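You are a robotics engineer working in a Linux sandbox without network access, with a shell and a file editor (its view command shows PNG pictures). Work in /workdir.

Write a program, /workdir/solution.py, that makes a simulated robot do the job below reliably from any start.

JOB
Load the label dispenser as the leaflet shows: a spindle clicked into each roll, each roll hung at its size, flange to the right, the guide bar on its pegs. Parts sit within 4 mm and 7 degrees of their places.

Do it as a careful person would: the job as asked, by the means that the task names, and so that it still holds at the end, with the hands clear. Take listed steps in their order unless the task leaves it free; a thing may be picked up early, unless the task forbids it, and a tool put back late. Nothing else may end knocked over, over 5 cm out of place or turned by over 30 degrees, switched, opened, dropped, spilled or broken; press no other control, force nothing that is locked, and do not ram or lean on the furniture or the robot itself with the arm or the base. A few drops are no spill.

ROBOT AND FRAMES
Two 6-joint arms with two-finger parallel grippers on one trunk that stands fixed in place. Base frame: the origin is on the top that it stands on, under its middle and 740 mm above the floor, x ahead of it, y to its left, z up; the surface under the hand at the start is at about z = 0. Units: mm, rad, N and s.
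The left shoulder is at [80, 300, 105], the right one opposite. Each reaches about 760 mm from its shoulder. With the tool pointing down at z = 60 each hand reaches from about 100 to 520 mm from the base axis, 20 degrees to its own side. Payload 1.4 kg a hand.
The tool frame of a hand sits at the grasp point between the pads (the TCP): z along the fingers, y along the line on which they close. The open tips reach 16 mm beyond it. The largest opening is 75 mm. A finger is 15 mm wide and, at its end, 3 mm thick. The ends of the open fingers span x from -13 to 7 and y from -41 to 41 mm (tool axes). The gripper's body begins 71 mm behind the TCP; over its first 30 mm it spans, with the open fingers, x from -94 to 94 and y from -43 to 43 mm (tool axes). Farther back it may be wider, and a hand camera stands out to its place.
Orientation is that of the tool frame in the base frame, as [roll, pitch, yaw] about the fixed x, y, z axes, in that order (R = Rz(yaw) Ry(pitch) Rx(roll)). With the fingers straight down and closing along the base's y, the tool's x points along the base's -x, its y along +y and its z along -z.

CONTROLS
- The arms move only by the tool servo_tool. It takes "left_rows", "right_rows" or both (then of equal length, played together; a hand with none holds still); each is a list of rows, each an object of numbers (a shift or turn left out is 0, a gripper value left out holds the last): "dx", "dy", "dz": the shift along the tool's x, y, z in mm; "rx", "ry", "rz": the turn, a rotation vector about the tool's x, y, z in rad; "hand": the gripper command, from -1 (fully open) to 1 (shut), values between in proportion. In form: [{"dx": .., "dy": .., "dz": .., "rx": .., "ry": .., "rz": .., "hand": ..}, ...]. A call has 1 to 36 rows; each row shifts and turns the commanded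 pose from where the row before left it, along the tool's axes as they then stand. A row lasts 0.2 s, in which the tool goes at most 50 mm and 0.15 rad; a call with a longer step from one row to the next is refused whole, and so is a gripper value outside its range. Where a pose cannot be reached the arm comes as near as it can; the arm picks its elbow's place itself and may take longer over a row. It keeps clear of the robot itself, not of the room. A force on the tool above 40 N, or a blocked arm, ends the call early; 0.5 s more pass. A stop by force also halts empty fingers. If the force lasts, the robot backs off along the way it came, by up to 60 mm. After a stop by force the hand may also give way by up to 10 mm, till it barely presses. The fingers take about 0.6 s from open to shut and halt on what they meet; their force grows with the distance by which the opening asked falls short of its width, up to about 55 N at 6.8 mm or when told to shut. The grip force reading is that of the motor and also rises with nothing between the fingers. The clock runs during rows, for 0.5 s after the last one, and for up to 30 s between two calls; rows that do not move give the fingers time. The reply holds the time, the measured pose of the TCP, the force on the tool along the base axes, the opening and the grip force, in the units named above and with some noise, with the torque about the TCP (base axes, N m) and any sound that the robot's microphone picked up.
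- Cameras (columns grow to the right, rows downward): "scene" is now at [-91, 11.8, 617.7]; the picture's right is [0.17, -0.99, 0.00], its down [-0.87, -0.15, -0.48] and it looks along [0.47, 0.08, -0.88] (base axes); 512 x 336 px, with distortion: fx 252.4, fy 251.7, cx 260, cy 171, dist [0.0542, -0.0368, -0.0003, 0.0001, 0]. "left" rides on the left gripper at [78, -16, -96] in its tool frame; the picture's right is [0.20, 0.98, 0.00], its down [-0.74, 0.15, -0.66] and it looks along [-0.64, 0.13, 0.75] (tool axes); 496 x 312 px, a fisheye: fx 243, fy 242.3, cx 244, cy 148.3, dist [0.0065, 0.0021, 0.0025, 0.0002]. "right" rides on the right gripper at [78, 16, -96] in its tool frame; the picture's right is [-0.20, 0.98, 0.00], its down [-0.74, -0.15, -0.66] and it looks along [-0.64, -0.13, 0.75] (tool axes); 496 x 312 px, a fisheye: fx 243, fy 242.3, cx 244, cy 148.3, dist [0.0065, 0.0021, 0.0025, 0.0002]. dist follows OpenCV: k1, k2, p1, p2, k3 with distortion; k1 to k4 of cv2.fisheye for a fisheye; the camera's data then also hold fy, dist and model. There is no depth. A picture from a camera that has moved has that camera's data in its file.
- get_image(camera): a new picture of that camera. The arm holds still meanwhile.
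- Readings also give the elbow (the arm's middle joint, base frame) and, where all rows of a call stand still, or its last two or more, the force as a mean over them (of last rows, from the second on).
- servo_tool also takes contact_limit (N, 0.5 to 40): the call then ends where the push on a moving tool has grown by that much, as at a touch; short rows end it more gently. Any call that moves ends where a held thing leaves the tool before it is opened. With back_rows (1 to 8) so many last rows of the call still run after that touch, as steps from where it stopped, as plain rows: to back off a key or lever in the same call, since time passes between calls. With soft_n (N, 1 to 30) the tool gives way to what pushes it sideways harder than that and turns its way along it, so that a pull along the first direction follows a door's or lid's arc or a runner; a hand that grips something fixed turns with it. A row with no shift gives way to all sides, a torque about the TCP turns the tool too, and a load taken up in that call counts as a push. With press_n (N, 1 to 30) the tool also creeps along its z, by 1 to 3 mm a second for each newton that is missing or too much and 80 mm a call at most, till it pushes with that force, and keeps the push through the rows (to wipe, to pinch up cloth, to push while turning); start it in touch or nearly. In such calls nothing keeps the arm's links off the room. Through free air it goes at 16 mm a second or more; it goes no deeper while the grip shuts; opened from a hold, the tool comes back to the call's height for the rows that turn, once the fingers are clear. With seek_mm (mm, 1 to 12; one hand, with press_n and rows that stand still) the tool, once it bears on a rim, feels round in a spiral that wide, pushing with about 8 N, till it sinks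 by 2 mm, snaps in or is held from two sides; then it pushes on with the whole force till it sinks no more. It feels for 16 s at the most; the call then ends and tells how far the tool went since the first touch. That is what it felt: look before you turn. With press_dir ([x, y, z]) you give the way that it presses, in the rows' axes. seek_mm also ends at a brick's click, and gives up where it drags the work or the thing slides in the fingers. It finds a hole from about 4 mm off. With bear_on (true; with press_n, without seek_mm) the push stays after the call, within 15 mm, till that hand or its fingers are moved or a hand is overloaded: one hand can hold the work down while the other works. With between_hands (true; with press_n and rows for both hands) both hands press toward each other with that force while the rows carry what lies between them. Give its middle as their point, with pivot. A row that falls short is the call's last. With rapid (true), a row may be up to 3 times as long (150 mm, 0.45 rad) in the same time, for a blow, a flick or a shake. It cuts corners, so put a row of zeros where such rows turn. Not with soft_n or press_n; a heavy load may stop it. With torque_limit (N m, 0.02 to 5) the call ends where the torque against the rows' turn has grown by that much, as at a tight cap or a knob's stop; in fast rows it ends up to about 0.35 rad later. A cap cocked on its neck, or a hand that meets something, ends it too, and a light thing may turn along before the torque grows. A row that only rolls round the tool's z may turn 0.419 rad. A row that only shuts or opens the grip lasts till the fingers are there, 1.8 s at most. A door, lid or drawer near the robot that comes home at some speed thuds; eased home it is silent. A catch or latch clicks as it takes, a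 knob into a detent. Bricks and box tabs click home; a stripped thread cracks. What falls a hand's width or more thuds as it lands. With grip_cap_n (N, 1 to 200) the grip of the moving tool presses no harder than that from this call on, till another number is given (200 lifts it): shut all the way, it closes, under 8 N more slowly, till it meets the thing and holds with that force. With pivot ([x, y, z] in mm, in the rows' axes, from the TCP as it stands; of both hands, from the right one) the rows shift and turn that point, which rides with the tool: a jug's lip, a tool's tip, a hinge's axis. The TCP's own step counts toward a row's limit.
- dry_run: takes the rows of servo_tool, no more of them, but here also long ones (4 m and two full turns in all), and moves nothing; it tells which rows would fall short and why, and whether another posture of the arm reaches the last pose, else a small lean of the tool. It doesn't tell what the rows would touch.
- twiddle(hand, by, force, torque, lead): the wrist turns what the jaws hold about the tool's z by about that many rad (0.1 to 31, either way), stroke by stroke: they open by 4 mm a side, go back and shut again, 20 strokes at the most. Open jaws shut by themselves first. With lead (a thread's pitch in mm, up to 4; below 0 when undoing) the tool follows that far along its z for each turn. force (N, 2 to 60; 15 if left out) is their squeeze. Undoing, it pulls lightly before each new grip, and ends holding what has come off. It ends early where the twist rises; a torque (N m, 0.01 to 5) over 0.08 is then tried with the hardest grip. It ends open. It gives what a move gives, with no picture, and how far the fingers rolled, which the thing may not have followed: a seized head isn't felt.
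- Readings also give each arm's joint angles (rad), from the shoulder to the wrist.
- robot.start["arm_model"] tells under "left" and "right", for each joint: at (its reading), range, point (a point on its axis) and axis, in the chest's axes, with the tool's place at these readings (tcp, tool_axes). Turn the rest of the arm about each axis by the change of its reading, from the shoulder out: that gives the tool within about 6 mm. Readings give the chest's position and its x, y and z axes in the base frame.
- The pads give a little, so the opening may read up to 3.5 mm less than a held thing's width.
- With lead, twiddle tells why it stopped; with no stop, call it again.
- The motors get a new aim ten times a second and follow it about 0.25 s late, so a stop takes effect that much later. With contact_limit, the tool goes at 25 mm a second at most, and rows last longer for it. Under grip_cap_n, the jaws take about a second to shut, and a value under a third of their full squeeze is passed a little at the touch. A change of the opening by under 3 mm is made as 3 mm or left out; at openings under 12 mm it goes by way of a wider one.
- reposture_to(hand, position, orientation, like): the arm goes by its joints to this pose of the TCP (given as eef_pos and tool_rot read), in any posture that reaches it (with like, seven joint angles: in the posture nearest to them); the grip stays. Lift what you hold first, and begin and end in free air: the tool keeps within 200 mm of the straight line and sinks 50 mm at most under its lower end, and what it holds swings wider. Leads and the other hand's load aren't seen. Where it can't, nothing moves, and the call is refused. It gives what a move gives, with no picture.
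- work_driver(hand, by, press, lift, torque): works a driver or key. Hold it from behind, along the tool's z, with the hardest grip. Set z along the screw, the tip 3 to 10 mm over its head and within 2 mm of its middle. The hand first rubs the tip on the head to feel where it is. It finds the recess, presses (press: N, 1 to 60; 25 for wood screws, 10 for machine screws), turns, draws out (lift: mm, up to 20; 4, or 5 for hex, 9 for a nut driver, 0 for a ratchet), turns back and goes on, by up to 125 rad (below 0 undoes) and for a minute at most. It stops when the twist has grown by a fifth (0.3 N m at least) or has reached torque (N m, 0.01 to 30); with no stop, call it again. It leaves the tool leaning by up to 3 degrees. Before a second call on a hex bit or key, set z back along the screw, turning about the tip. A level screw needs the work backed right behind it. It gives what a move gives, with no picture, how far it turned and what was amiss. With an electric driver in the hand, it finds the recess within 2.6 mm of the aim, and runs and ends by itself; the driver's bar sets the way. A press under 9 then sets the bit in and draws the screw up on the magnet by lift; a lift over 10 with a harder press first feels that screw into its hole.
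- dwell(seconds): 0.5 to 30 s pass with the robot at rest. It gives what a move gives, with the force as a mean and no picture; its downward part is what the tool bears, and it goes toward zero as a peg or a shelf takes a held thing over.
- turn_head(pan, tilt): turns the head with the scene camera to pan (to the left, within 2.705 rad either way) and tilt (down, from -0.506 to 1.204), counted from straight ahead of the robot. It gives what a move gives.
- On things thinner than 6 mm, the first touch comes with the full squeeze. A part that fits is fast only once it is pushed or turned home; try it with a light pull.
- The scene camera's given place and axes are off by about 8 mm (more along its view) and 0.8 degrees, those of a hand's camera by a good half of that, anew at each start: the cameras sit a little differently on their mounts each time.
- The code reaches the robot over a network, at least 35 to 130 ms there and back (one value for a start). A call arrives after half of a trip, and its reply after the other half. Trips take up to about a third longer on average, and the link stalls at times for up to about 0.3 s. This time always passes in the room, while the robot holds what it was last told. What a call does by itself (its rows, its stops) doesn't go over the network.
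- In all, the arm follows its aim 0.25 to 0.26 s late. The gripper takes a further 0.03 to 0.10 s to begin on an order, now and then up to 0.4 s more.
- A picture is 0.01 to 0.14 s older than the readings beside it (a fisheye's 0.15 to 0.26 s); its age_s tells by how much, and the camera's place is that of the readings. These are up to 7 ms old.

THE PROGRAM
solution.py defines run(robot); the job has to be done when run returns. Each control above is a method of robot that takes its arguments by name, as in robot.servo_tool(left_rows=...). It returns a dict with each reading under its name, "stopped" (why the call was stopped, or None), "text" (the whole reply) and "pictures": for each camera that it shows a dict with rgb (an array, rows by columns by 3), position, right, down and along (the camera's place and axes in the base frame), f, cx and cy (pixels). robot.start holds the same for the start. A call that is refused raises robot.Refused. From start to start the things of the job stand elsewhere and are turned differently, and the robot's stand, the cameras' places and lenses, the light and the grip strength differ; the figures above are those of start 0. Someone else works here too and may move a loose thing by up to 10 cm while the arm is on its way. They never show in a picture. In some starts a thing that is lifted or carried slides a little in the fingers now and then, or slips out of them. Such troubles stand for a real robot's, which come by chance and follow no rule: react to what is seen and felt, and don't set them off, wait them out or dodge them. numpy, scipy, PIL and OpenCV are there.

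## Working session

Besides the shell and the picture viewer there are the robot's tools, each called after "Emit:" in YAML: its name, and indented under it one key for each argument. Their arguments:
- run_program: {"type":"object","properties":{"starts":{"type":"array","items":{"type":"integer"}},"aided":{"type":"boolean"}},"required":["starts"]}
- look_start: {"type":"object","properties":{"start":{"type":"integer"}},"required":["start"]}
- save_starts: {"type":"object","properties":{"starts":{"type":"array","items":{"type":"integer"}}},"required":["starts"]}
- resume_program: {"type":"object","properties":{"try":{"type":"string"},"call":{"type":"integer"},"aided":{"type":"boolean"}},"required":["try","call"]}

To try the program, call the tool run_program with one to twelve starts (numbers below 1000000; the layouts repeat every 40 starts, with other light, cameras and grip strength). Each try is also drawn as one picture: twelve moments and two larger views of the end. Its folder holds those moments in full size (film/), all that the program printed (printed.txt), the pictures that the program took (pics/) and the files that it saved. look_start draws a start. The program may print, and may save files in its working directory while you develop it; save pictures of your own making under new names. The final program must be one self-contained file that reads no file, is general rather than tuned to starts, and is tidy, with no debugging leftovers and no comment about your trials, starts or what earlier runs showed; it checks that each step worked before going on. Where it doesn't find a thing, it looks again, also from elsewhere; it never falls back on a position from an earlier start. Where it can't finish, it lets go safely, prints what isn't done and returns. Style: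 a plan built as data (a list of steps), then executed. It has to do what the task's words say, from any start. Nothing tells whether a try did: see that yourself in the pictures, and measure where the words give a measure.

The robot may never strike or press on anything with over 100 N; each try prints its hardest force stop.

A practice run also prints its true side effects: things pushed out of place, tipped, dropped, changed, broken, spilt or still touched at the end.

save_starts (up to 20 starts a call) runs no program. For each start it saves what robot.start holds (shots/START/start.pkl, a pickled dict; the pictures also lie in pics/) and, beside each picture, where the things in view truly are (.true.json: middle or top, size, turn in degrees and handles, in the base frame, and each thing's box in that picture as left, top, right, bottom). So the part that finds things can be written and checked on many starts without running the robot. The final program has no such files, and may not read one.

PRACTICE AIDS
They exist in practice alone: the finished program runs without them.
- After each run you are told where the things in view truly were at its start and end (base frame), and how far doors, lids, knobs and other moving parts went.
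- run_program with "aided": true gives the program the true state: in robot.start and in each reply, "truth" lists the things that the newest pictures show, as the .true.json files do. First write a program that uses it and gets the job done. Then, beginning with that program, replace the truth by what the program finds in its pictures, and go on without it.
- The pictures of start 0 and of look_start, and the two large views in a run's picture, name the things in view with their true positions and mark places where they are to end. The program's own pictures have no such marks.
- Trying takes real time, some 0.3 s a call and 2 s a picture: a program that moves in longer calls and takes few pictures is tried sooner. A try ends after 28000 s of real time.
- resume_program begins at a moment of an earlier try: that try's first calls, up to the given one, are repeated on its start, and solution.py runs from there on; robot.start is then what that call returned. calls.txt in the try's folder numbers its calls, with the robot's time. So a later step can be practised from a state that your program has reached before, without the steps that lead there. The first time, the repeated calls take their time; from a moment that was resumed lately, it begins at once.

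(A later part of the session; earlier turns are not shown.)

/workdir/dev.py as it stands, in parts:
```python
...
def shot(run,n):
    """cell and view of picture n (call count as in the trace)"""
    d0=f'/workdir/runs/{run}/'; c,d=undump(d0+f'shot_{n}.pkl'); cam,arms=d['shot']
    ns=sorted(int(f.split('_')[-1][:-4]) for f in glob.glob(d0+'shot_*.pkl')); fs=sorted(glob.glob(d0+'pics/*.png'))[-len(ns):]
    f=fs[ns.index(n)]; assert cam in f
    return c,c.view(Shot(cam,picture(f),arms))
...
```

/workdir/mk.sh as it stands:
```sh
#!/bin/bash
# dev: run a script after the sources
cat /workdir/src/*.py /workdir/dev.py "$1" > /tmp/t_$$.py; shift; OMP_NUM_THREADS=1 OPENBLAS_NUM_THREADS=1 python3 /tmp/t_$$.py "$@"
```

```bash
cd /workdir && cat src/k_steps.py dev.py
```

```text
# ---------------------------------------------------------------- the steps of the job

HOLES = [shift(x, 0, BLOCK_HEIGHT + ROLL_HALF) for x in (0, -HOLE_PITCH, HOLE_PITCH)]
IN_ROLL = shift(0, 0, SEATED)
SLOTS = {colour: shift((k - 1) * SLOT_PITCH, 0, SLOT_HEIGHT) @ turn(np.pi / 2 * EY) for k, colour in enumerate(ROLLS)}
PRESS_GRIPS = [grip for grip in grips_of(SPINDLE) if grip.width < 12 and grip.T[2, 2] < -0.96]
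ON_PEGS = shift(0, PEG[1], PEG[2] + 6)


def rests_at(cell, thing, T, across, along, degrees):
    """Whether the thing lies at T within so many mm across and along its z, and so many degrees."""
    if thing.T is None or cell.holder(thing):
        return False
    off = apply(inv(T), thing.T[:3, 3])
    return norm(off[:2]) < across and abs(off[2]) < along and angle_between(thing.T[:3, 2], T[:3, 2]) < degrees * DEG


def press_stance(cell, T, *but):
    """How a hand best pushes straight down on a spindle that stands at T."""
    room = cell.room(*but)
    stances = [stance(arm, SPINDLE, T, grip, grip.opening, room) for arm in cell.arms.values() for grip in PRESS_GRIPS]
    return min(filter(None, stances), key=lambda s: s.cost, default=None)


def good_holes(cell):
    """The loading block's holes over which a spindle can be pressed home."""
    small = [thing for thing in cell.things if KINDS[thing.shape].allowed is LOOSE]
    return [hole for hole in HOLES if press_stance(cell, cell["loading block"].T @ hole @ IN_ROLL, *small)]


def spindle_in(cell, roll):
    return next((thing for thing in cell.things if thing.shape is SPINDLE and roll.T is not None
                 and rests_at(cell, thing, roll.T @ IN_ROLL, 6, 10, 25)), None)


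def is_loaded(cell, colour):
    return cell[f"{colour} roll"].shape is LOADED[colour]


def is_seated(cell, colour):
    block, roll = cell["loading block"], cell[f"{colour} roll"]
    leeway = 5 if spindle_in(cell, roll) or any(arm.load for arm in cell.arms.values()) else 3
    return is_loaded(cell, colour) or (block.near and roll.near and any(
        rests_at(cell, roll, block.T @ hole, leeway, 5, 6) for hole in good_holes(cell)))


def seat(cell, colour):
    """Lays the roll over a hole of the loading block, which leaves room for the spindle's stub."""
    block, roll = cell["loading block"], cell[f"{colour} roll"]
    if cell.confirm(block, roll):
        return
    holes = good_holes(cell)
    if not holes:
        raise Trouble("the loading block is out of reach")

    def nearest(hole):
        place = (block.T @ hole)[:2, 3]
        return min(((norm(thing.T[:2, 3] - place), thing) for thing in cell.things if thing.T is not None
                    and thing is not roll and KINDS[thing.shape].allowed is LOOSE), key=lambda pair: pair[0])

    hole = max(holes, key=lambda hole: min(nearest(hole)[0], 75))
    room, neighbour = nearest(hole)
    if room > 60:
        advance(cell, roll, Goal(block, hole, 9))
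    else:
        clear_away(cell, neighbour)


def has_spindle(cell, colour):
    return is_loaded(cell, colour) or spindle_in(cell, cell[f"{colour} roll"]) is not None


def insert(cell, colour):
    """Stands a spindle in the roll, flange up."""
    roll = cell[f"{colour} roll"]
    spindles = [thing for thing in cell.things if thing.shape is SPINDLE]
    spindle = min(spindles, key=lambda s: (not cell.holder(s), s.T is None, s.failures, s not in cell.subjects,
                                           0 if s.T is None else apart(s.T, roll.T)))
    advance(cell, spindle, Goal(roll, IN_ROLL, 39, 3))


def click(cell, colour):
    """Presses the spindle home."""
    roll = cell[f"{colour} roll"]
    spindle = spindle_in(cell, roll)
    cell.subjects = spindle, roll
    empty_hands(cell)
    spindle.T = frame(spindle.T[:3, 3], EZ, spindle.T[:3, 1])
    step = press_stance(cell, spindle.T, spindle)
    if not step:
        raise Trouble("no hand gets over the spindle")
    if not take(cell, spindle, step):
        return
    arm, heard = step.arm, False
    for force in (18, 30, 30):
        if not heard:
            arm.press(force)
            heard = any(word in arm.heard for word in ("snap", "click"))
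            trace("  press", force, apply(inv(roll.T), arm.T[:3, 3]), arm.force)
    spindle.T = roll.T @ IN_ROLL
    let_go(arm)
    arm.reset_aim()
    if not heard:
        raise Trouble("the spindle does not click")
    cell.things.remove(spindle)
    roll.shape = LOADED[colour]


def is_hung(cell, colour):
    roll = cell[f"{colour} roll"]
    return roll.near and rests_at(cell, roll, cell["dispenser"].T @ SLOTS[colour], 3.5, 4, 8)


def hang(cell, colour):
    advance(cell, cell[f"{colour} roll"], Goal(cell["dispenser"], SLOTS[colour], 42))


def is_barred(cell, _):
    """Level, this low and in line with the pegs, the bar can only lie with them in its holes."""
    bar = cell["guide bar"]
    if not bar.near or cell.holder(bar):
        return False
    ends = apply(inv(cell["dispenser"].T @ ON_PEGS) @ bar.T, [PEG[0] * EX, -PEG[0] * EX])
    return (np.abs(ends) < (PEG[0] + 15, 5, 7)).all()


def fit_bar(cell, _):
    advance(cell, cell["guide bar"], Goal(cell["dispenser"], ON_PEGS, 34))


def is_ready(cell, _):
    return cell.calibrated


def get_ready(cell, _):
    """Learns the room, and how arms and cameras err."""
    if not cell.fences:
        for arm in cell.arms.values():
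            arm.move([HOME])
        cell.robot.turn_head(pan=HEAD[0], tilt=HEAD[1])
        cell.fences = fences(cell.look("scene"))
    calibrate(cell)
    cell.calibrated = True
    cell.survey()


def is_checked(cell, _):
    return cell.checked


def check(cell, _):
    """Sees from close by that all is still in place, and takes the hands clear."""
    cell.survey()
    dispenser, parts = cell["dispenser"], [thing for thing in cell.things if thing.shape in (BAR, *LOADED.values())]
    cell.subjects = (dispenser,)
    cell.inspect(dispenser, parts)
    for arm in cell.arms.values():
        cell.park(arm)
    cell.checked = True


Step = namedtuple("Step", "text is_done do colour")
PLAN = [Step("look around", is_ready, get_ready, None),
        *(step for colour, size in zip(ROLLS, ("M", "L", "XL")) for step in (
            Step(f"lay roll {size} on the loading block", is_seated, seat, colour),
            Step(f"stand a spindle in roll {size}", has_spindle, insert, colour),
            Step(f"click the spindle into roll {size}", is_loaded, click, colour),
            Step(f"hang roll {size} at its size", is_hung, hang, colour))),
        Step("put the guide bar on its pegs", is_barred, fit_bar, None),
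        Step("check the work, with the hands clear", is_checked, check, None)]
MOST_TURNS, MOST_TROUBLES = 150, 14


def recover(cell):
    """After a trouble: notes what the hands still hold, draws them back and looks afresh."""
    cell.rest()
    for thing in cell.subjects:
        thing.failures, thing.near = thing.failures + 1, False
    for arm in cell.arms.values():
        if arm.load and not arm.holds(arm.grip):
            arm.load.T, arm.load.near, arm.load = None, False, None
        with suppress(Trouble, cell.robot.Refused):
            if arm.load and arm.T[2, 3] < 100:
                arm.glide(shift(0, 0, LIFT) @ arm.T)
            elif not arm.load and (arm.T[2, 3] < 100 or apart(arm.T, cell.other(arm).T) < 70):
                back_off(arm)
            arm.reset_aim()
    if cell.calibrated:
        cell.survey()


def execute(cell):
    """Always works on the first step of the plan that is not, or no longer, done; gives the steps left."""
    troubles = 0
    for _ in range(MOST_TURNS):
        step = next((step for step in PLAN if not step.is_done(cell, step.colour)), None)
        if step is None or troubles > MOST_TROUBLES:
            break
        trace(lambda: mark(cell, step))
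        try:
            cell.checked = False
            step.do(cell, step.colour)
        except (Trouble, cell.robot.Refused) as trouble:
            print(f"{step.text}: {trouble}")
            trace("TROUBLE", trouble)
            troubles += 1
            with suppress(Trouble, cell.robot.Refused):
                recover(cell)
    return [step for step in PLAN if not (cell.calibrated and step.is_done(cell, step.colour))]


def run(robot):
    cell = Cell(robot)
    left = execute(cell)
    for finish in (lambda: empty_hands(cell), *(lambda arm=arm: cell.park(arm) for arm in cell.arms.values())):
        with suppress(Trouble, robot.Refused):
            finish()
    print("Not done: " + "; ".join(step.text for step in left) if left else "The dispenser is loaded.")
import pickle,json,os,sys,glob,time
np.set_printoptions(precision=2, suppress=True, linewidth=170)
def start(i): return pickle.load(open(f'/workdir/shots/{i}/start.pkl','rb'))
def truth(i,cam='scene'): return json.load(open(f'/workdir/shots/{i}/pics/000_{cam}.true.json'))['things']
def picture(f):
    f=f[:-4] if f.endswith('.png') else f
    p=json.load(open(f+'.json')); p['rgb']=cv2.imread(f+'.png')[...,::-1].copy(); return p
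def draw(view,shape,T,s=3,im=None,col=(0,255,0),raw=None):
    if im is None: im=cv2.resize(np.clip(view.rgb,0,255).astype(np.uint8)[...,::-1],None,fx=s,fy=s,interpolation=cv2.INTER_CUBIC)
    P=apply(T,shape.outline(apply(inv(T),view.T[:3,3]))[:,:3]); P=P[view.shows(P)]
    for u in view.pixels(P): cv2.circle(im,tuple(((u+.5)*s-.5).round().astype(int).tolist()),1 if s>2 else 0,col,-1)
    return im
def crop(view,shape,T,s=6,w=50,h=42,both=True):
    u=view.pixels(T[:3,3]).round().astype(int); u=np.clip(u,[w,h],view.size-[w,h])
    a=cv2.resize(np.clip(view.rgb,0,255).astype(np.uint8)[...,::-1],None,fx=s,fy=s,interpolation=cv2.INTER_CUBIC); b=draw(view,shape,T,s,a.copy())
    return np.vstack([i[(u[1]-h)*s:(u[1]+h)*s,(u[0]-w)*s:(u[0]+w)*s] for i in ((a,b) if both else (b,))])
def grid(ims,cols):
    h=max(i.shape[0] for i in ims); w=max(i.shape[1] for i in ims)
    ims=[cv2.copyMakeBorder(i,0,h-i.shape[0],0,w-i.shape[1],0) for i in ims]
    while len(ims)%cols: ims.append(np.zeros_like(ims[0]))
    return np.vstack([np.hstack(ims[i:i+cols]) for i in range(0,len(ims),cols)])
sys.path.insert(0,'/workdir')
CLOCK=dict(t=0,n=0,pic=0); LOG=None
def trace(*a):
    a=[x() if callable(x) else x for x in a]
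    if 'cone' in str(a[0]): return
    print(f"[{CLOCK['t']:.0f}s c{CLOCK['n']} p{CLOCK['pic']}]",*[round(x,2) if isinstance(x,float) else x for x in a],file=LOG,flush=True)
def mark(cell,step):
    dump(cell,f"cell_{CLOCK['n']}.pkl"); return '== '+step.text
TRUTH=[]
def true(name,near=None):
    L=[t for t in TRUTH if name in t['name']]
    return min(L,key=lambda t:0 if near is None else norm(np.array(t['centre'])-near)) if L else None
def err(thing,T):
    t=true(thing.name.split()[-1] if 'block' not in thing.name else thing.name,T[:3,3]) if thing.name!='spindle' else true('roll spindle',T[:3,3])
    if thing.name.endswith('roll'): t=true('label roll',T[:3,3])
    if thing.name=='dispenser': t=true('dispenser base'); T=T@shift(0,-12.5,32)
    if 'block' in thing.name: T=T@shift(0,0,9)
    return f"err {(T[:3,3]-t['centre']).round(1)} t{t['tilt']}" if t else ''
class Counted:
    def __init__(s,r): s.r=r; s.start=r.start; s.Refused=r.Refused
    def __getattr__(s,k):
        def f(**a):
            x=getattr(s.r,k)(**a); CLOCK['n']+=1; CLOCK['t']=x.get('time_s',CLOCK['t'])
            if k=='get_image': CLOCK['pic']=CLOCK['n']
            if 'truth' in x: TRUTH[:]=x['truth'] if isinstance(x['truth'],list) else x['truth']['things']
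            if 'heard' in x['text'] or 'sound' in x['text'] or x['stopped']: trace('    TEXT',x['stopped'],[l for l in x['text'].split('\n') if 'sound' in l or 'heard' in l])
            return x
        return f
_snap=Cell.snap
def _snap2(s,camera):
    x=_snap(s,camera)
    if LOG: dump(s,f"shot_{CLOCK['n']}.pkl",shot=(x.camera,x.arms))
    return x
Cell.snap=_snap2
def dump(cell,name,**more):
    d=dict(arms={s:{k:v for k,v in vars(a).items() if k not in('robot','load','grip')}|{'grip':a.grip and (a.grip.T,a.grip.width)}|{'load':cell.things.index(a.load) if a.load else None} for s,a in cell.arms.items()},
      things=[(t.name,shape_name(t.shape),{k:v for k,v in vars(t).items() if k not in('name','shape')}) for t in cell.things],fences=[f.corners for f in cell.fences],
      rest={k:v for k,v in vars(cell).items() if k not in('robot','arms','things','fences','subjects')},**more)
    pickle.dump(d,open(name,'wb'))
def shapes():
    return dict(SPINDLE=SPINDLE,LB=LOADING_BLOCK,SB=SPINDLE_BLOCK,BAR=BAR,D=DISPENSER,CONE=CONE,DISH=DISH,**ROLLS,**{'L'+k:v for k,v in LOADED.items()})
def shape_name(s): return [k for k,v in shapes().items() if v is s][0]
def undump(name,robot=None):
    d=pickle.load(open(name,'rb')); c=Cell.__new__(Cell); c.robot=robot; c.subjects=(); vars(c).update(d['rest']); c.fences=[Solid(f) for f in d['fences']]; c.things=[]; c.arms={}
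    for n,s,v in d['things']:
        t=Thing(n,shapes()[s],v['T']); vars(t).update(v); c.things.append(t)
    for s,v in d['arms'].items():
        a=Arm.__new__(Arm); vars(a).update(v); a.robot=robot; a.grip=a.grip and Grip(*a.grip); a.load=None if a.load is None else c.things[a.load]; c.arms[s]=a
    return c,d
def gname(g): return f"w{g.width:.0f}z{apply(inv(g.T),PAD)[2]:.0f}t{np.arctan2(g.T[0,2],-g.T[2,2])/DEG:.0f}"+(f"x{apply(inv(g.T),PAD)[0]:.0f}" if g.width==14 else '')
def say(cell,thing,step):
    if isinstance(step,Meeting): return f"pass>{cell.other(step.giver).side[0].upper()} {gname(step.taken)} c{step.cost:.1f}"
    return f"{'put' if cell.holder(thing) else 'take'} {step.arm.side[0].upper()} {gname(step.grip)} tilt{angle_between(step.T[:3,2],-EZ)/DEG:.0f} c{step.cost:.1f}"
def shot(run,n):
    """cell and view of picture n (call count as in the trace)"""
    d0=f'/workdir/runs/{run}/'; c,d=undump(d0+f'shot_{n}.pkl'); cam,arms=d['shot']
    ns=sorted(int(f.split('_')[-1][:-4]) for f in glob.glob(d0+'shot_*.pkl')); fs=sorted(glob.glob(d0+'pics/*.png'))[-len(ns):]
    f=fs[ns.index(n)]; assert cam in f
    return c,c.view(Shot(cam,picture(f),arms))
def plot(ys,lim,w=260,h=170):
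    im=np.full((h,w,3),255,np.uint8)
    for g in (-.5,0,.5): y=int(h/2-g*h/2); cv2.line(im,(0,y),(w,y),(200,200,200),1)
    for y,col in zip(ys,((200,0,0),(0,0,0),(0,0,220))):
        P=np.c_[np.linspace(4,w-4,len(y)),h/2-np.clip(np.array(y)/lim,-1,1)*h/2].astype(np.int32); cv2.polylines(im,[P],False,col,1,cv2.LINE_AA)
        if col[0]:
            for p in P: cv2.circle(im,tuple(p.tolist()),2,col,-1)
    cv2.rectangle(im,(0,0),(w-1,h-1),(0,0,0)); return im
def show(run,n,names,s=2,box=None):
    c,v=shot(run,n); im=None
    for name,col in zip(names,((0,255,0),(0,0,255),(255,0,255))):
        t=c[name] if name!='s' else min((t for t in c.things if t.shape is SPINDLE and t.T is not None),key=lambda t:(not c.holder(t),apart(t.T,c['white roll'].T))); a=c.holder(t)
        if a: c.measure(v,a); T=a.T@a.grip.T
        else: c.sight(v,t); T=t.T
        im=draw(c.unhidden(v,t),t.shape,T,s,im,col)
    u=v.pixels(T[:3,3]).astype(int); u=np.clip(u,(100,80),v.size-(100,80))
    return im[(u[1]-80)*s:(u[1]+80)*s,(u[0]-100)*s:(u[0]+100)*s]
```

Emit:
run_program:
  starts: [1,2,4,5]
  aided: true

```text
start 1: the program ran to its end; ended at 376 s after 162 calls; force stops 0; side effects: none; picture: runs/022_start1/film.png
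truly, at the start (base frame, mm): dispenser base middle [366.0, 94.0, 32.0], turned -107.0 degrees; label roll middle [367.0, 401.0, 10.0], turned -74.0 degrees; label roll middle [386.0, 287.0, 28.0], turned -57.0 degrees; label roll middle [249.0, 349.0, 23.0], turned 23.0 degrees; guide bar middle [181.0, 119.0, 6.0], turned -67.0 degrees; roll spindle middle [225.0, -110.0, 28.0], turned 76.0 degrees; roll spindle middle [303.0, -129.0, 28.0], turned 76.0 degrees; roll spindle middle [381.0, -148.0, 28.0], turned 76.0 degrees; cone holder middle [400.0, -272.0, 21.0], turned -90.0 degrees; cone holder middle [315.0, -272.0, 21.0], turned -90.0 degrees; cone dish middle [399.0, -355.0, 6.0], turned -90.0 degrees; loading block middle [310.0, 305.0, 9.0], turned -90.0 degrees; cone dish middle [307.0, -355.0, 6.0], turned -90.0 degrees; cone holder middle [230.0, -272.0, 21.0], turned -90.0 degrees; spindle block middle [303.0, -129.0, 9.0], turned -104.0 degrees; cone dish middle [215.0, -355.0, 6.0], turned -90.0 degrees
truly, at the end (base frame, mm): dispenser base middle [332.0, 27.0, 32.0], turned -108.0 degrees; label roll middle [367.0, 401.0, 10.0], turned -74.0 degrees; label roll middle [386.0, 287.0, 28.0], turned -57.0 degrees; label roll middle [249.0, 349.0, 23.0], turned 23.0 degrees; guide bar middle [181.0, 119.0, 6.0], turned -67.0 degrees; roll spindle middle [225.0, -110.0, 28.0], turned 76.0 degrees; roll spindle middle [303.0, -129.0, 28.0], turned 76.0 degrees; roll spindle middle [381.0, -148.0, 28.0], turned 76.0 degrees
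lay roll M on the loading block: the white roll is not where it was
lay roll M on the loading block: the white roll is not where it was
lay roll M on the loading block: the right hand missed the white roll
lay roll M on the loading block: no grip serves to move the white roll
Not done: lay roll M on the loading block; stand a spindle in roll M; click the spindle into roll M; hang roll M at its size; lay roll L on the loading block; stand a spindle in roll L; click the spindle into roll L; hang roll L at its size; lay roll XL on the loading block; stand a spindle in roll XL; click the spindle into roll XL; hang roll XL at its size; put the guide bar on its pegs; check the work, with the hands clear

start 2: the program crashed; ended at 98 s after 41 calls; force stops 0; side effects: none; picture: runs/022_start2/film.png
truly, at the start (base frame, mm): dispenser base middle [317.0, 125.0, 32.0], turned -88.0 degrees; label roll middle [347.0, 437.0, 10.0], turned 2.0 degrees; label roll middle [373.0, 295.0, 20.0], turned -87.0 degrees; label roll middle [265.0, 435.0, 10.0], turned 81.0 degrees; guide bar middle [139.0, 126.0, 6.0], turned -118.0 degrees; roll spindle middle [133.0, -78.0, 28.0], turned 98.0 degrees; roll spindle middle [212.0, -67.0, 28.0], turned 98.0 degrees; roll spindle middle [392.0, -63.0, 15.0], turned -49.0 degrees; cone dish middle [399.0, -305.0, 6.0], turned -90.0 degrees; cone holder middle [400.0, -222.0, 21.0], turned -90.0 degrees; cone dish middle [307.0, -305.0, 6.0], turned -90.0 degrees; cone holder middle [315.0, -222.0, 21.0], turned -90.0 degrees; loading block middle [294.0, 346.0, 9.0], turned -89.0 degrees; cone holder middle [230.0, -222.0, 21.0], turned -90.0 degrees; thread stand leaflet middle [584.0, -400.0, 133.0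], turned -90.0 degrees; cone dish middle [215.0, -305.0, 6.0], turned -90.0 degrees
truly, at the end (base frame, mm): dispenser base middle [317.0, 125.0, 32.0], turned -88.0 degrees; label roll middle [347.0, 437.0, 10.0], turned 2.0 degrees; label roll middle [373.0, 295.0, 20.0], turned -87.0 degrees; label roll middle [265.0, 435.0, 10.0], turned 81.0 degrees; guide bar middle [139.0, 126.0, 6.0], turned -118.0 degrees; roll spindle middle [133.0, -78.0, 28.0], turned 98.0 degrees; roll spindle middle [212.0, -67.0, 28.0], turned 98.0 degrees; roll spindle middle [392.0, -63.0, 15.0], turned -49.0 degrees; spindle block middle [212.0, -67.0, 9.0], turned -82.0 degrees; label dispenser leaflet middle [570.0, 145.0, 133.0], turned -90.0 degrees; loading block middle [294.0, 346.0, 9.0], turned -89.0 degrees; cone holder middle [315.0, -222.0, 21.0], turned -90.0 degrees; cone holder middle [230.0, -222.0, 21.0], turned -90.0 degrees; cone holder middle [400.0, -222.0, 21.0], turned -90.0 degrees; cone dish middle [307.0, -305.0, 6.0], turned -90.0 degrees; cone dish middle [215.0, -305.0, 6.0], turned -90.0 degrees
, in <module>
  File "solution.py", line 1990, in run
    _run(Counted(robot))
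    ~~~~^^^^^^^^^^^^^^^^
  File "solution.py", line 1884, in run
    left = execute(cell)
  File "solution.py", line 1872, in execute
    step.do(cell, step.colour)
    ~~~~~~~^^^^^^^^^^^^^^^^^^^
  File "solution.py", line 1812, in get_ready
    calibrate(cell)
    ~~~~~~~~~^^^^^^
  File "solution.py", line 1282, in calibrate
    calibration.overlook()
    ~~~~~~~~~~~~~~~~~~~~^^
  File "solution.py", line 1276, in overlook
    self.add(shot, 10)
    ~~~~~~~~^^^^^^^^^^
  File "solution.py", line 1241, in add
    if self.solve() < before + 40:
       ~~~~~~~~~~^^
  File "solution.py", line 1225, in solve
    result = least_squares(self.misses, self.x, max_nfev=15)
    return func(*args, **kwargs)
    vector_fun = VectorFunction(
        fun_wrapped,
    ...<6 lines>...
        workers=workers
    )
    self._update_fun()
    ~~~~~~~~~~~~~~~~^^
    self.f = self.fun_wrapped(xp_copy(self.x))
             ~~~~~~~~~~~~~~~~^^^^^^^^^^^^^^^^^
    return np.atleast_1d(self.fun(x))
                         ~~~~~~~~^^^
    return self.f(x, *self.args, **self.kwargs)
           ~~~~~~^^^^^^^^^^^^^^^^^^^^^^^^^^^^^^
  File "solution.py", line 1221, in misses
    misses = [weight @ gap(self.cell.eye(shot) @ seen, places[k]) for shot, k, seen, weight in self.records]
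                                                       ~~~~~~^^^
IndexError: list index out of range

start 4: the program ran to its end; ended at 783 s after 457 calls; force stops 1, the hardest at 40 N; side effects: none; picture: runs/022_start4/film.png
truly, at the start (base frame, mm): dispenser base middle [298.0, 47.0, 32.0], turned -91.0 degrees; label roll middle [320.0, 277.0, 28.0], turned -96.0 degrees; label roll middle [409.0, 148.0, 10.0], turned 73.0 degrees; label roll middle [240.0, 310.0, 28.0], turned 13.0 degrees; guide bar middle [148.0, 17.0, 6.0], turned -100.0 degrees; roll spindle middle [176.0, -224.0, 15.0], turned 152.0 degrees; roll spindle middle [280.0, -153.0, 28.0], turned 85.0 degrees; roll spindle middle [413.0, 13.0, 15.0], turned -175.0 degrees; cone holder middle [400.0, -322.0, 21.0], turned -90.0 degrees; loading block middle [320.0, 277.0, 9.0], turned -96.0 degrees; cone holder middle [315.0, -322.0, 21.0], turned -90.0 degrees; cone dish middle [399.0, -405.0, 6.0], turned -90.0 degrees; cone dish middle [307.0, -405.0, 6.0], turned -90.0 degrees; cone holder middle [230.0, -322.0, 21.0], turned -90.0 degrees; spindle block middle [280.0, -153.0, 9.0], turned -95.0 degrees; cone dish middle [215.0, -405.0, 6.0], turned -90.0 degrees
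truly, at the end (base frame, mm): dispenser base middle [298.0, 47.0, 32.0], turned -91.0 degrees; label roll middle [312.0, 120.0, 52.0], turned 180.0 degrees; label roll middle [310.0, 49.0, 52.0], turned -1.0 degrees; label roll middle [310.0, -23.0, 52.0], turned 180.0 degrees; guide bar middle [271.0, 47.0, 21.0], turned -91.0 degrees; roll spindle middle [310.0, -25.0, 52.0], turned 0.0 degrees; roll spindle middle [310.0, 47.0, 52.0], turned -1.0 degrees; roll spindle middle [312.0, 118.0, 52.0], turned 180.0 degrees
The dispenser is loaded.

start 5: the program ran to its end; ended at 604 s after 341 calls; force stops 0; side effects: none; picture: runs/022_start5/film.png
truly, at the start (base frame, mm): dispenser base middle [245.0, -35.0, 32.0], turned -90.0 degrees; label roll middle [273.0, 243.0, 28.0], turned -88.0 degrees; label roll middle [374.0, 67.0, 10.0], turned -151.0 degrees; label roll middle [157.0, 269.0, 24.0], turned 100.0 degrees; guide bar middle [94.0, 59.0, 6.0], turned 99.0 degrees; roll spindle middle [316.0, -269.0, 15.0], turned 21.0 degrees; roll spindle middle [260.0, -200.0, 28.0], turned 90.0 degrees; roll spindle middle [340.0, -200.0, 28.0], turned 90.0 degrees; cone holder middle [350.0, -372.0, 21.0], turned -90.0 degrees; loading block middle [273.0, 243.0, 9.0], turned -88.0 degrees; cone holder middle [265.0, -372.0, 21.0], turned -90.0 degrees; spindle block middle [260.0, -200.0, 9.0], turned -90.0 degrees; cone dish middle [349.0, -455.0, 6.0], turned -90.0 degrees; cone dish middle [257.0, -455.0, 6.0], turned -90.0 degrees; cone holder middle [180.0, -372.0, 21.0], turned -90.0 degrees; label dispenser leaflet middle [529.0, 59.0, 133.0], turned -90.0 degrees
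truly, at the end (base frame, mm): dispenser base middle [245.0, -35.0, 32.0], turned -90.0 degrees; label roll middle [258.0, 38.0, 52.0], turned 0.0 degrees; label roll middle [257.0, -35.0, 52.0], turned -180.0 degrees; label roll middle [157.0, 270.0, 24.0], turned 100.0 degrees; guide bar middle [94.0, 59.0, 6.0], turned 99.0 degrees; roll spindle middle [257.0, -36.0, 52.0], turned 0.0 degrees; roll spindle middle [258.0, -200.0, 28.0], turned 90.0 degrees; roll spindle middle [258.0, 37.0, 52.0], turned -180.0 degrees
lay roll XL on the loading block: no grip serves to move the blue roll
lay roll XL on the loading block: no grip serves to move the blue roll
lay roll XL on the loading block: no grip serves to move the blue roll
lay roll XL on the loading block: no grip serves to move the blue roll
Not done: lay roll XL on the loading block; stand a spindle in roll XL; click the spindle into roll XL; hang roll XL at its size; put the guide bar on its pegs; check the work, with the hands clear
```

```bash
cd /workdir && cut -c1-170 runs/022_start2/trace.txt; echo; cut -c1-170 runs/022_start1/trace.txt | grep -v "glide"
```

```text
[0s c0 p0] == look around
[11s c7 p7] scene 0.65 1.0 [ 1.52  0.51 -1.41  0.33 -1.19  0.13]
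[22s c10 p10] left 0.62 0.76 [ 17.2  -10.02   5.23  -2.66  -1.81   1.29]
[33s c14 p14] left 0.65 0.98 [-11.7  -16.48   0.65  -0.89  -0.53   0.16]
[45s c18 p18] left 0.66 0.89 [ 2.89  0.86 -4.61 -0.02 -0.03  0.23]
[51s c21 p21] left 0.71 0.91 [-1.86  2.47 -0.56  0.24  0.24 -0.01]
[57s c24 p24] left 0.67 0.84 [-0.51 -0.01  0.59  0.24 -0.08 -0.07]
[64s c27 p27] left 0.73 0.92 [ 1.3  -0.69  2.94 -0.87 -0.03  0.07]
[73s c30 p30] left 0.72 0.99 [-1.08 -1.13 -1.08 -0.45  0.35  0.  ]
[80s c33 p33] scene 0.65 1.0 [ 0.66  0.2  -0.4   0.14 -0.78  0.04]
[92s c36 p36] right 0.71 0.7 [ 1.   -3.14 -1.23 -0.11  2.65 -0.16]
[92s c36 p36] TROUBLE the right arm has no free way
[96s c39 p36] == look around
[98s c41 p41] scene 0.65 0.97 [ 1.46  0.35 -1.17  0.19 -1.25  0.08]

[0s c0 p0] == look around
[12s c7 p7] scene 0.67 1.0 [-5.33 -1.43  8.33 -1.09 -0.83 -0.62]
[23s c10 p10] left 0.68 0.83 [ 2.45 -6.77 -5.23  0.33  1.04 -0.36]
[34s c14 p14] left 0.65 0.96 [-3.01  1.08  0.58  0.72  0.24  0.21]
[45s c18 p18] left 0.69 0.62 [-29.56 -66.12  -1.45  -0.51  -0.55  -1.12]
[53s c21 p21] left 0.51 0.85 [-34.35 -63.22   8.95   1.46  -0.35  -0.09]
[58s c24 p24] left 0.58 0.57 [-10.75  -0.11   2.76   0.16   0.12  -1.5 ]
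[66s c27 p27] scene 0.67 1.0 [ 1.76  0.13 -2.21  0.07 -0.65  0.19]
[77s c30 p30] left 0.72 0.61 [ 3.56 -6.77 -2.92  0.08  0.9  -0.29]
[86s c33 p33] left 0.7 0.83 [-0.07  2.68  0.66  0.78  0.2   0.17]
[97s c37 p37] left 0.67 0.68 [ 7.26  3.06 -0.75 -0.07 -0.74  0.66]
[103s c40 p40] left 0.7 0.96 [ 1.14  3.01  2.2  -0.18 -0.17 -0.23]
[108s c43 p43] left 0.7 0.65 [-0.83 -0.92 -0.02  0.27 -0.07 -0.18]
[119s c47 p47] left 0.76 0.79 [-0.92 -1.78 -0.07 -0.1   0.38 -0.43]
[124s c50 p50] left 0.76 0.77 [1.4  1.59 0.09 0.32 0.28 0.35]
[131s c53 p53] scene 0.67 1.0 [ 0.94  0.03 -1.08 -0.01 -0.48  0.1 ]
[142s c56 p56] right 0.69 0.79 [  1.92 -16.49  -8.12  -1.17   3.28   0.94]
[154s c60 p60] right 0.65 0.84 [-3.57  5.6   0.05  0.97  1.2  -0.06]
[160s c63 p63] right 0.67 0.92 [ 0.6  -4.1   0.44 -0.15  0.27 -0.4 ]
[172s c67 p67] right 0.69 0.93 [ 1.16  0.51 -1.94  0.39  0.29 -0.01]
[179s c70 p70] right 0.7 0.57 [ 1.19 -1.11  1.22 -0.25 -0.37 -0.16]
[186s c73 p73] right 0.68 0.95 [ 1.16  0.61  2.59  0.2   0.48 -0.03]
[192s c76 p76] right 0.71 0.81 [-1.33  0.66 -0.81 -0.13  0.14  0.1 ]
[200s c79 p79] scene 0.67 1.0 [ 0.72 -0.03 -0.73 -0.15 -0.42  0.02]
[200s c79 p79] [[ 0.17 -0.11  0.06 -1.35 -0.22  0.77  2.15  0.8  -5.02 -0.48  0.15 -0.08  0.64  0.21 -1.03  0.36 -0.22]
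 [ 0.33  0.62  0.21 -3.68  0.76  0.37  4.42 -1.23 -3.97  0.1   0.04  0.11 -1.21  0.81  0.5  -0.41 -1.24]]
[200s c79 p79] [1.4  0.58 3.63 0.94 2.98 3.45 3.13 1.69 2.77 0.65 2.26 3.14 4.73 2.54 2.   2.84 3.02 0.69]
[207s c81 p81]   sight dispenser 0.76 [343.71  24.21  -0.05] 0 err [-0.2  1.2 -0.1] t0
[207s c81 p81]   sight white roll 0.84 [ 475.77 -260.79   24.58] 47 err [  89.8 -547.8   -3.4] t0
[207s c81 p81]   sight black roll 0.75 [383.67 287.14  27.97] 0 err [-2.3  0.1 -0. ] t0
[207s c81 p81]   sight blue roll 0.67 [241.62 337.77  27.03] 57 err [ -7.4 -11.2   4. ] t32
[207s c81 p81]   sight spindle 0.59 [ 378.17 -145.1    27.97] 0 err [-2.8  2.9 -0. ] t0
[207s c81 p81]   sight spindle 0.58 [ 224.63 -107.64   28.01] 0 err [-0.4  2.4  0. ] t0
[207s c81 p81]   sight spindle 0.54 [ 301.53 -125.75   28.  ] 0 err [-1.5  3.2 -0. ] t0
[207s c81 p81] == lay roll M on the loading block
[219s c84 p84]   sight loading block 0.88 [310.66 305.98   1.39] 0 err [0.7 1.  1.4] t0
[219s c84 p84]   sight black roll 0.81 [387.11 288.47  28.05] 0 err [1.1 1.5 0. ] t0
[219s c84 p84]   sight blue roll 0.8 [250.03 349.65  26.82] 32 err [1.  0.6 3.8] t32
[219s c84 p84] == lay roll M on the loading block
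[232s c88 p88]   sight white roll 0.83 [ 494.74 -266.59   23.92] 97 err [ 108.7 -553.6   -4.1] t0
[232s c88 p88] == lay roll M on the loading block
[232s c88 p88] white roll take R w56z-3t-120 tilt37 c2.0
[241s c92 p92]   sight white roll 0.4 [ 502.62 -265.56   23.19] 71 err [ 116.6 -552.6   -4.8] t0
[241s c92 p92] TROUBLE the white roll is not where it was
[251s c99 p99]   sight dispenser 0.76 [343.71  24.25  -0.1 ] 0 err [-0.2  1.3 -0.1] t0
[251s c99 p99]   sight loading block 0.79 [309.62 305.56   0.04] 0 
[251s c99 p99]   sight spindle block 0.54 [ 301.57 -127.16    0.02] 0 
[251s c99 p99]   sight guide bar 0.74 [180.11 119.75   5.97] 0 err [-0.9  0.7 -0. ] t0
[251s c99 p99]   sight white roll 0.82 [ 474.13 -259.78   26.32] 48 err [  88.1 -546.8   -1.7] t0
[251s c99 p99]   sight black roll 0.75 [385.24 288.08  26.4 ] 1 err [-0.8  1.1 -1.6] t0
[251s c99 p99]   sight blue roll 0.61 [247.45 348.59  24.58] 32 err [-1.5 -0.4  1.6] t32
[251s c99 p99]   sight spindle 0.61 [ 378.07 -145.14   27.97] 0 err [-2.9  2.9 -0. ] t0
[251s c99 p99]   sight spindle 0.57 [ 224.67 -107.61   28.01] 0 err [-0.3  2.4  0. ] t0
[251s c99 p99]   sight spindle 0.55 [ 301.55 -125.73   28.  ] 0 err [-1.4  3.3 -0. ] t0
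[251s c99 p99] == lay roll M on the loading block
[258s c102 p102]   sight loading block 0.82 [309.5  306.3    1.12] 0 err [-0.5  1.3  1.1] t0
[258s c102 p102] == lay roll M on the loading block
[267s c106 p106]   sight white roll 0.82 [ 492.01 -266.81   30.1 ] 74 err [ 106.  -553.8    2.1] t0
[267s c106 p106] == lay roll M on the loading block
[267s c106 p106] white roll take R w56z-3t-120 tilt48 c2.9
[272s c109 p109]   sight white roll 0.44 [ 481.14 -264.76   47.73] 66 err [  95.1 -551.8   19.7] t0
[272s c109 p109] TROUBLE the white roll is not where it was
[282s c116 p116]   sight dispenser 0.76 [343.76  24.2   -0.08] 0 err [-0.1  1.2 -0.1] t0
[282s c116 p116]   sight loading block 0.8 [309.67 305.58   0.03] 0 
[282s c116 p116]   sight spindle block 0.52 [ 301.35 -127.09    0.  ] 0 
[282s c116 p116]   sight guide bar 0.73 [180.07 119.78   5.96] 0 err [-0.9  0.8 -0. ] t0
[282s c116 p116]   sight white roll 0.84 [ 474.34 -260.35   26.14] 48 err [  88.3 -547.4   -1.9] t0
[282s c116 p116]   sight black roll 0.75 [385.42 288.09  26.42] 0 err [-0.6  1.1 -1.6] t0
[282s c116 p116]   sight blue roll 0.62 [247.46 348.58  24.59] 32 err [-1.5 -0.4  1.6] t32
[282s c116 p116]   sight spindle 0.59 [ 378.1  -145.15   27.96] 0 err [-2.9  2.9 -0. ] t0
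[282s c116 p116]   sight spindle 0.57 [ 224.73 -107.54   28.01] 0 err [-0.3  2.5  0. ] t0
[282s c116 p116]   sight spindle 0.55 [ 301.59 -125.74   28.  ] 0 err [-1.4  3.3 -0. ] t0
[282s c116 p116] == lay roll M on the loading block
[290s c119 p119]   sight loading block 0.88 [309.25 306.82   1.5 ] 0 err [-0.7  1.8  1.5] t0
[290s c119 p119] == lay roll M on the loading block
[303s c123 p123]   sight white roll 0.81 [ 490.43 -283.89   31.39] 108 err [ 104.4 -570.9    3.4] t0
[303s c123 p123] == lay roll M on the loading block
[303s c123 p123] white roll take R w56z0t-120 tilt50 c4.2
[310s c126 p126]   sight white roll 0.49 [ 500.58 -277.84   51.56] 56 err [ 114.6 -564.8   23.6] t0
[310s c126 p126] == lay roll M on the loading block
[310s c126 p126] white roll take R w56z-3t-105 tilt49 c2.8
[317s c129 p129]   sight white roll 0.48 [ 500.32 -276.58   51.11] 55 err [ 114.3 -563.6   23.1] t0
[326s c136 p129]   shut right 0.0
[329s c138 p129] TROUBLE the right hand missed the white roll
[338s c145 p145]   sight dispenser 0.76 [343.77  24.23  -0.09] 0 err [-0.1  1.3 -0.1] t0
[338s c145 p145]   sight loading block 0.8 [309.65 305.59   0.03] 0 
[338s c145 p145]   sight spindle block 0.54 [ 301.21 -127.07    0.03] 0 
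[338s c145 p145]   sight guide bar 0.73 [180.1  119.73   5.98] 0 err [-0.9  0.7 -0. ] t0
[338s c145 p145]   sight white roll 0.69 [ 514.86 -313.95   30.54] 58 err [ 128.9 -600.9    2.5] t0
[338s c145 p145]   sight black roll 0.75 [385.26 288.1   26.3 ] 1 err [-0.7  1.1 -1.7] t0
[338s c145 p145]   sight blue roll 0.61 [247.38 348.59  24.54] 32 err [-1.6 -0.4  1.5] t32
[338s c145 p145]   sight spindle 0.61 [ 378.1  -145.15   27.96] 0 err [-2.9  2.8 -0. ] t0
[338s c145 p145]   sight spindle 0.58 [ 224.62 -107.69   28.01] 0 err [-0.4  2.3  0. ] t0
[338s c145 p145]   sight spindle 0.55 [ 301.5  -125.86   28.  ] 0 err [-1.5  3.1  0. ] t0
[338s c145 p145] == lay roll M on the loading block
[346s c148 p148]   sight loading block 0.87 [310.73 306.16   1.36] 0 err [0.8 1.2 1.4] t0
[346s c148 p148] == lay roll M on the loading block
[358s c152 p152]   sight white roll 0.76 [ 495.47 -319.6    27.97] 87 err [ 109.5 -606.6   -0. ] t0
[358s c152 p152] == lay roll M on the loading block
[358s c152 p152] white roll take R w56z-3t-120 tilt33 c2.0
[366s c155 p155]   sight white roll 0.48 [ 516.68 -326.12   27.54] 90 err [ 130.7 -613.1   -0.5] t0
[366s c155 p155] == lay roll M on the loading block
[366s c155 p155] TROUBLE no grip serves to move the white roll
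[376s c162 p162]   sight dispenser 0.76 [343.73  24.22  -0.06] 0 err [-0.1  1.3 -0.1] t0
[376s c162 p162]   sight loading block 0.8 [309.65 305.61   0.01] 0 
[376s c162 p162]   sight spindle block 0.53 [ 301.23 -126.93    0.04] 0 
[376s c162 p162]   sight guide bar 0.74 [180.05 119.78   5.97] 0 err [-0.9  0.8 -0. ] t0
[376s c162 p162]   sight white roll 0.7 [ 515.28 -314.09   30.59] 59 err [ 129.3 -601.1    2.6] t0
[376s c162 p162]   sight black roll 0.75 [385.34 288.04  26.32] 0 err [-0.7  1.  -1.7] t0
[376s c162 p162]   sight blue roll 0.61 [247.46 348.57  24.58] 32 err [-1.5 -0.4  1.6] t32
[376s c162 p162]   sight spindle 0.61 [ 378.12 -145.14   27.97] 0 err [-2.9  2.9 -0. ] t0
[376s c162 p162]   sight spindle 0.57 [ 224.62 -107.57   28.01] 0 err [-0.4  2.4  0. ] t0
[376s c162 p162]   sight spindle 0.56 [ 301.58 -125.62   28.  ] 0 err [-1.4  3.4 -0. ] t0
```

View /workdir/runs/022_start1/film.png

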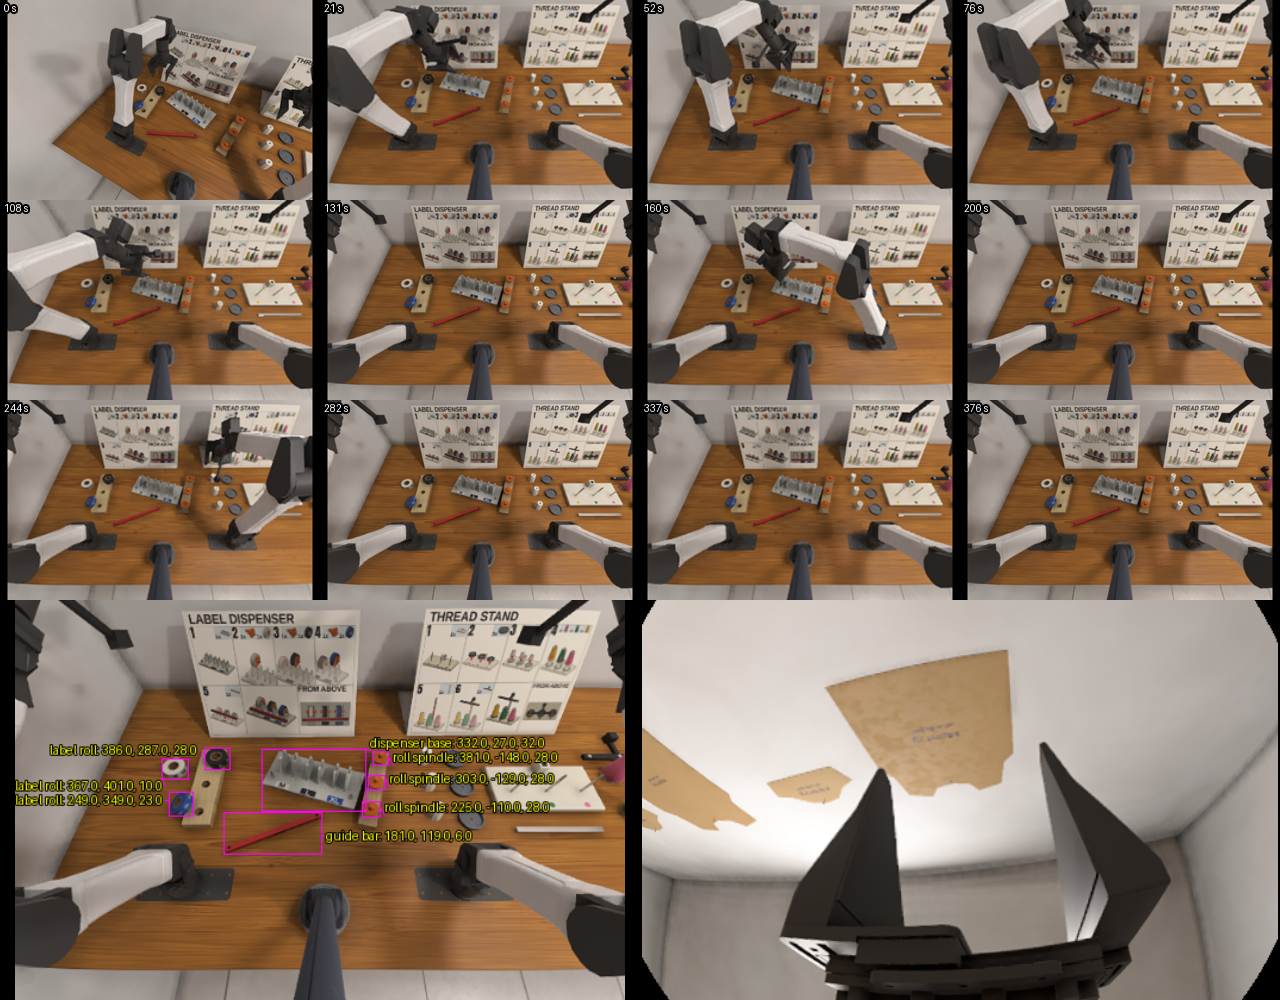

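```bash
cd /workdir && cat > t1.py <<'E'
c,v=shot('022_start1',81)
for f in c.fences: print(f.corners.min(0).round(),f.corners.max(0).round())
im=cv2.resize(np.clip(v.rgb,0,255).astype(np.uint8)[...,::-1],None,fx=2,fy=2)
m=cv2.resize((v.depth<5e3).astype(np.uint8),None,fx=2,fy=2,interpolation=0)>0
im2=im.copy(); im2[m]=im2[m]*0.5+np.array([100,0,0])
like=cv2.resize(((v.like('desk')>0)*255).astype(np.uint8),None,fx=2,fy=2,interpolation=0)
cv2.imwrite('v/a.png',np.vstack([im2,np.dstack([like]*3)]))
E
./mk.sh t1.py; ls runs/022_start1/pics | head
```

```text
[ 713. -900.    0.] [1200.  900.  900.]
[-400.  592.    0.] [900. 892. 900.]
[ 504. -700.    0.] [ 804. -676.  275.]
[ 500. -676.    0.] [ 800. -652.  275.]
[ 500. -652.    0.] [ 800. -628.  275.]
[ 500. -628.    0.] [ 800. -604.  275.]
[ 500. -604.    0.] [ 800. -580.  275.]
[ 500. -580.    0.] [ 800. -556.  275.]
[ 500. -556.    0.] [ 800. -532.  275.]
[ 500. -532.    0.] [ 800. -508.  275.]
[ 500. -508.    0.] [ 800. -484.  275.]
[ 500. -484.    0.] [ 800. -460.  275.]
[ 500. -460.    0.] [ 800. -436.  275.]
[ 500. -436.    0.] [ 800. -412.  275.]
[ 500. -412.    0.] [ 800. -388.  275.]
[ 500. -388.    0.] [ 800. -364.  275.]
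[ 500. -364.    0.] [ 800. -340.  275.]
[ 500. -340.    0.] [ 800. -316.  275.]
[ 500. -316.    0.] [ 800. -292.  275.]
[ 500. -292.    0.] [ 800. -268.  275.]
[ 500. -268.    0.] [ 800. -244.  275.]
[ 640. -124.    0.] [ 940. -100.  275.]
[ 496. -100.    0.] [796. -76. 275.]
[496. -76.   0.] [796. -52. 275.]
[496. -52.   0.] [796. -28. 275.]
[496. -28.   0.] [796.  -4. 275.]
[496.  -4.   0.] [796.  20. 275.]
[492.  20.   0.] [792.  44. 275.]
[492.  44.   0.] [792.  68. 275.]
[492.  68.   0.] [792.  92. 275.]
[492.  92.   0.] [792. 116. 275.]
[492. 116.   0.] [792. 140. 275.]
[492. 140.   0.] [792. 164. 275.]
[492. 164.   0.] [792. 188. 275.]
[492. 188.   0.] [792. 212. 275.]
[492. 212.   0.] [792. 236. 275.]
[492. 236.   0.] [792. 260. 275.]
[492. 260.   0.] [792. 284. 275.]
[492. 284.   0.] [792. 308. 275.]
[492. 308.   0.] [792. 332. 275.]
[492. 332.   0.] [792. 356. 275.]
[532. 356.   0.] [832. 380. 275.]
[596. 380.   0.] [896. 404. 275.]
[664. 404.   0.] [964. 428. 275.]
000_left.json
000_left.png
000_right.json
000_right.png
000_scene.json
000_scene.png
006_scene.json
006_scene.png
008_scene.json
008_scene.png
```

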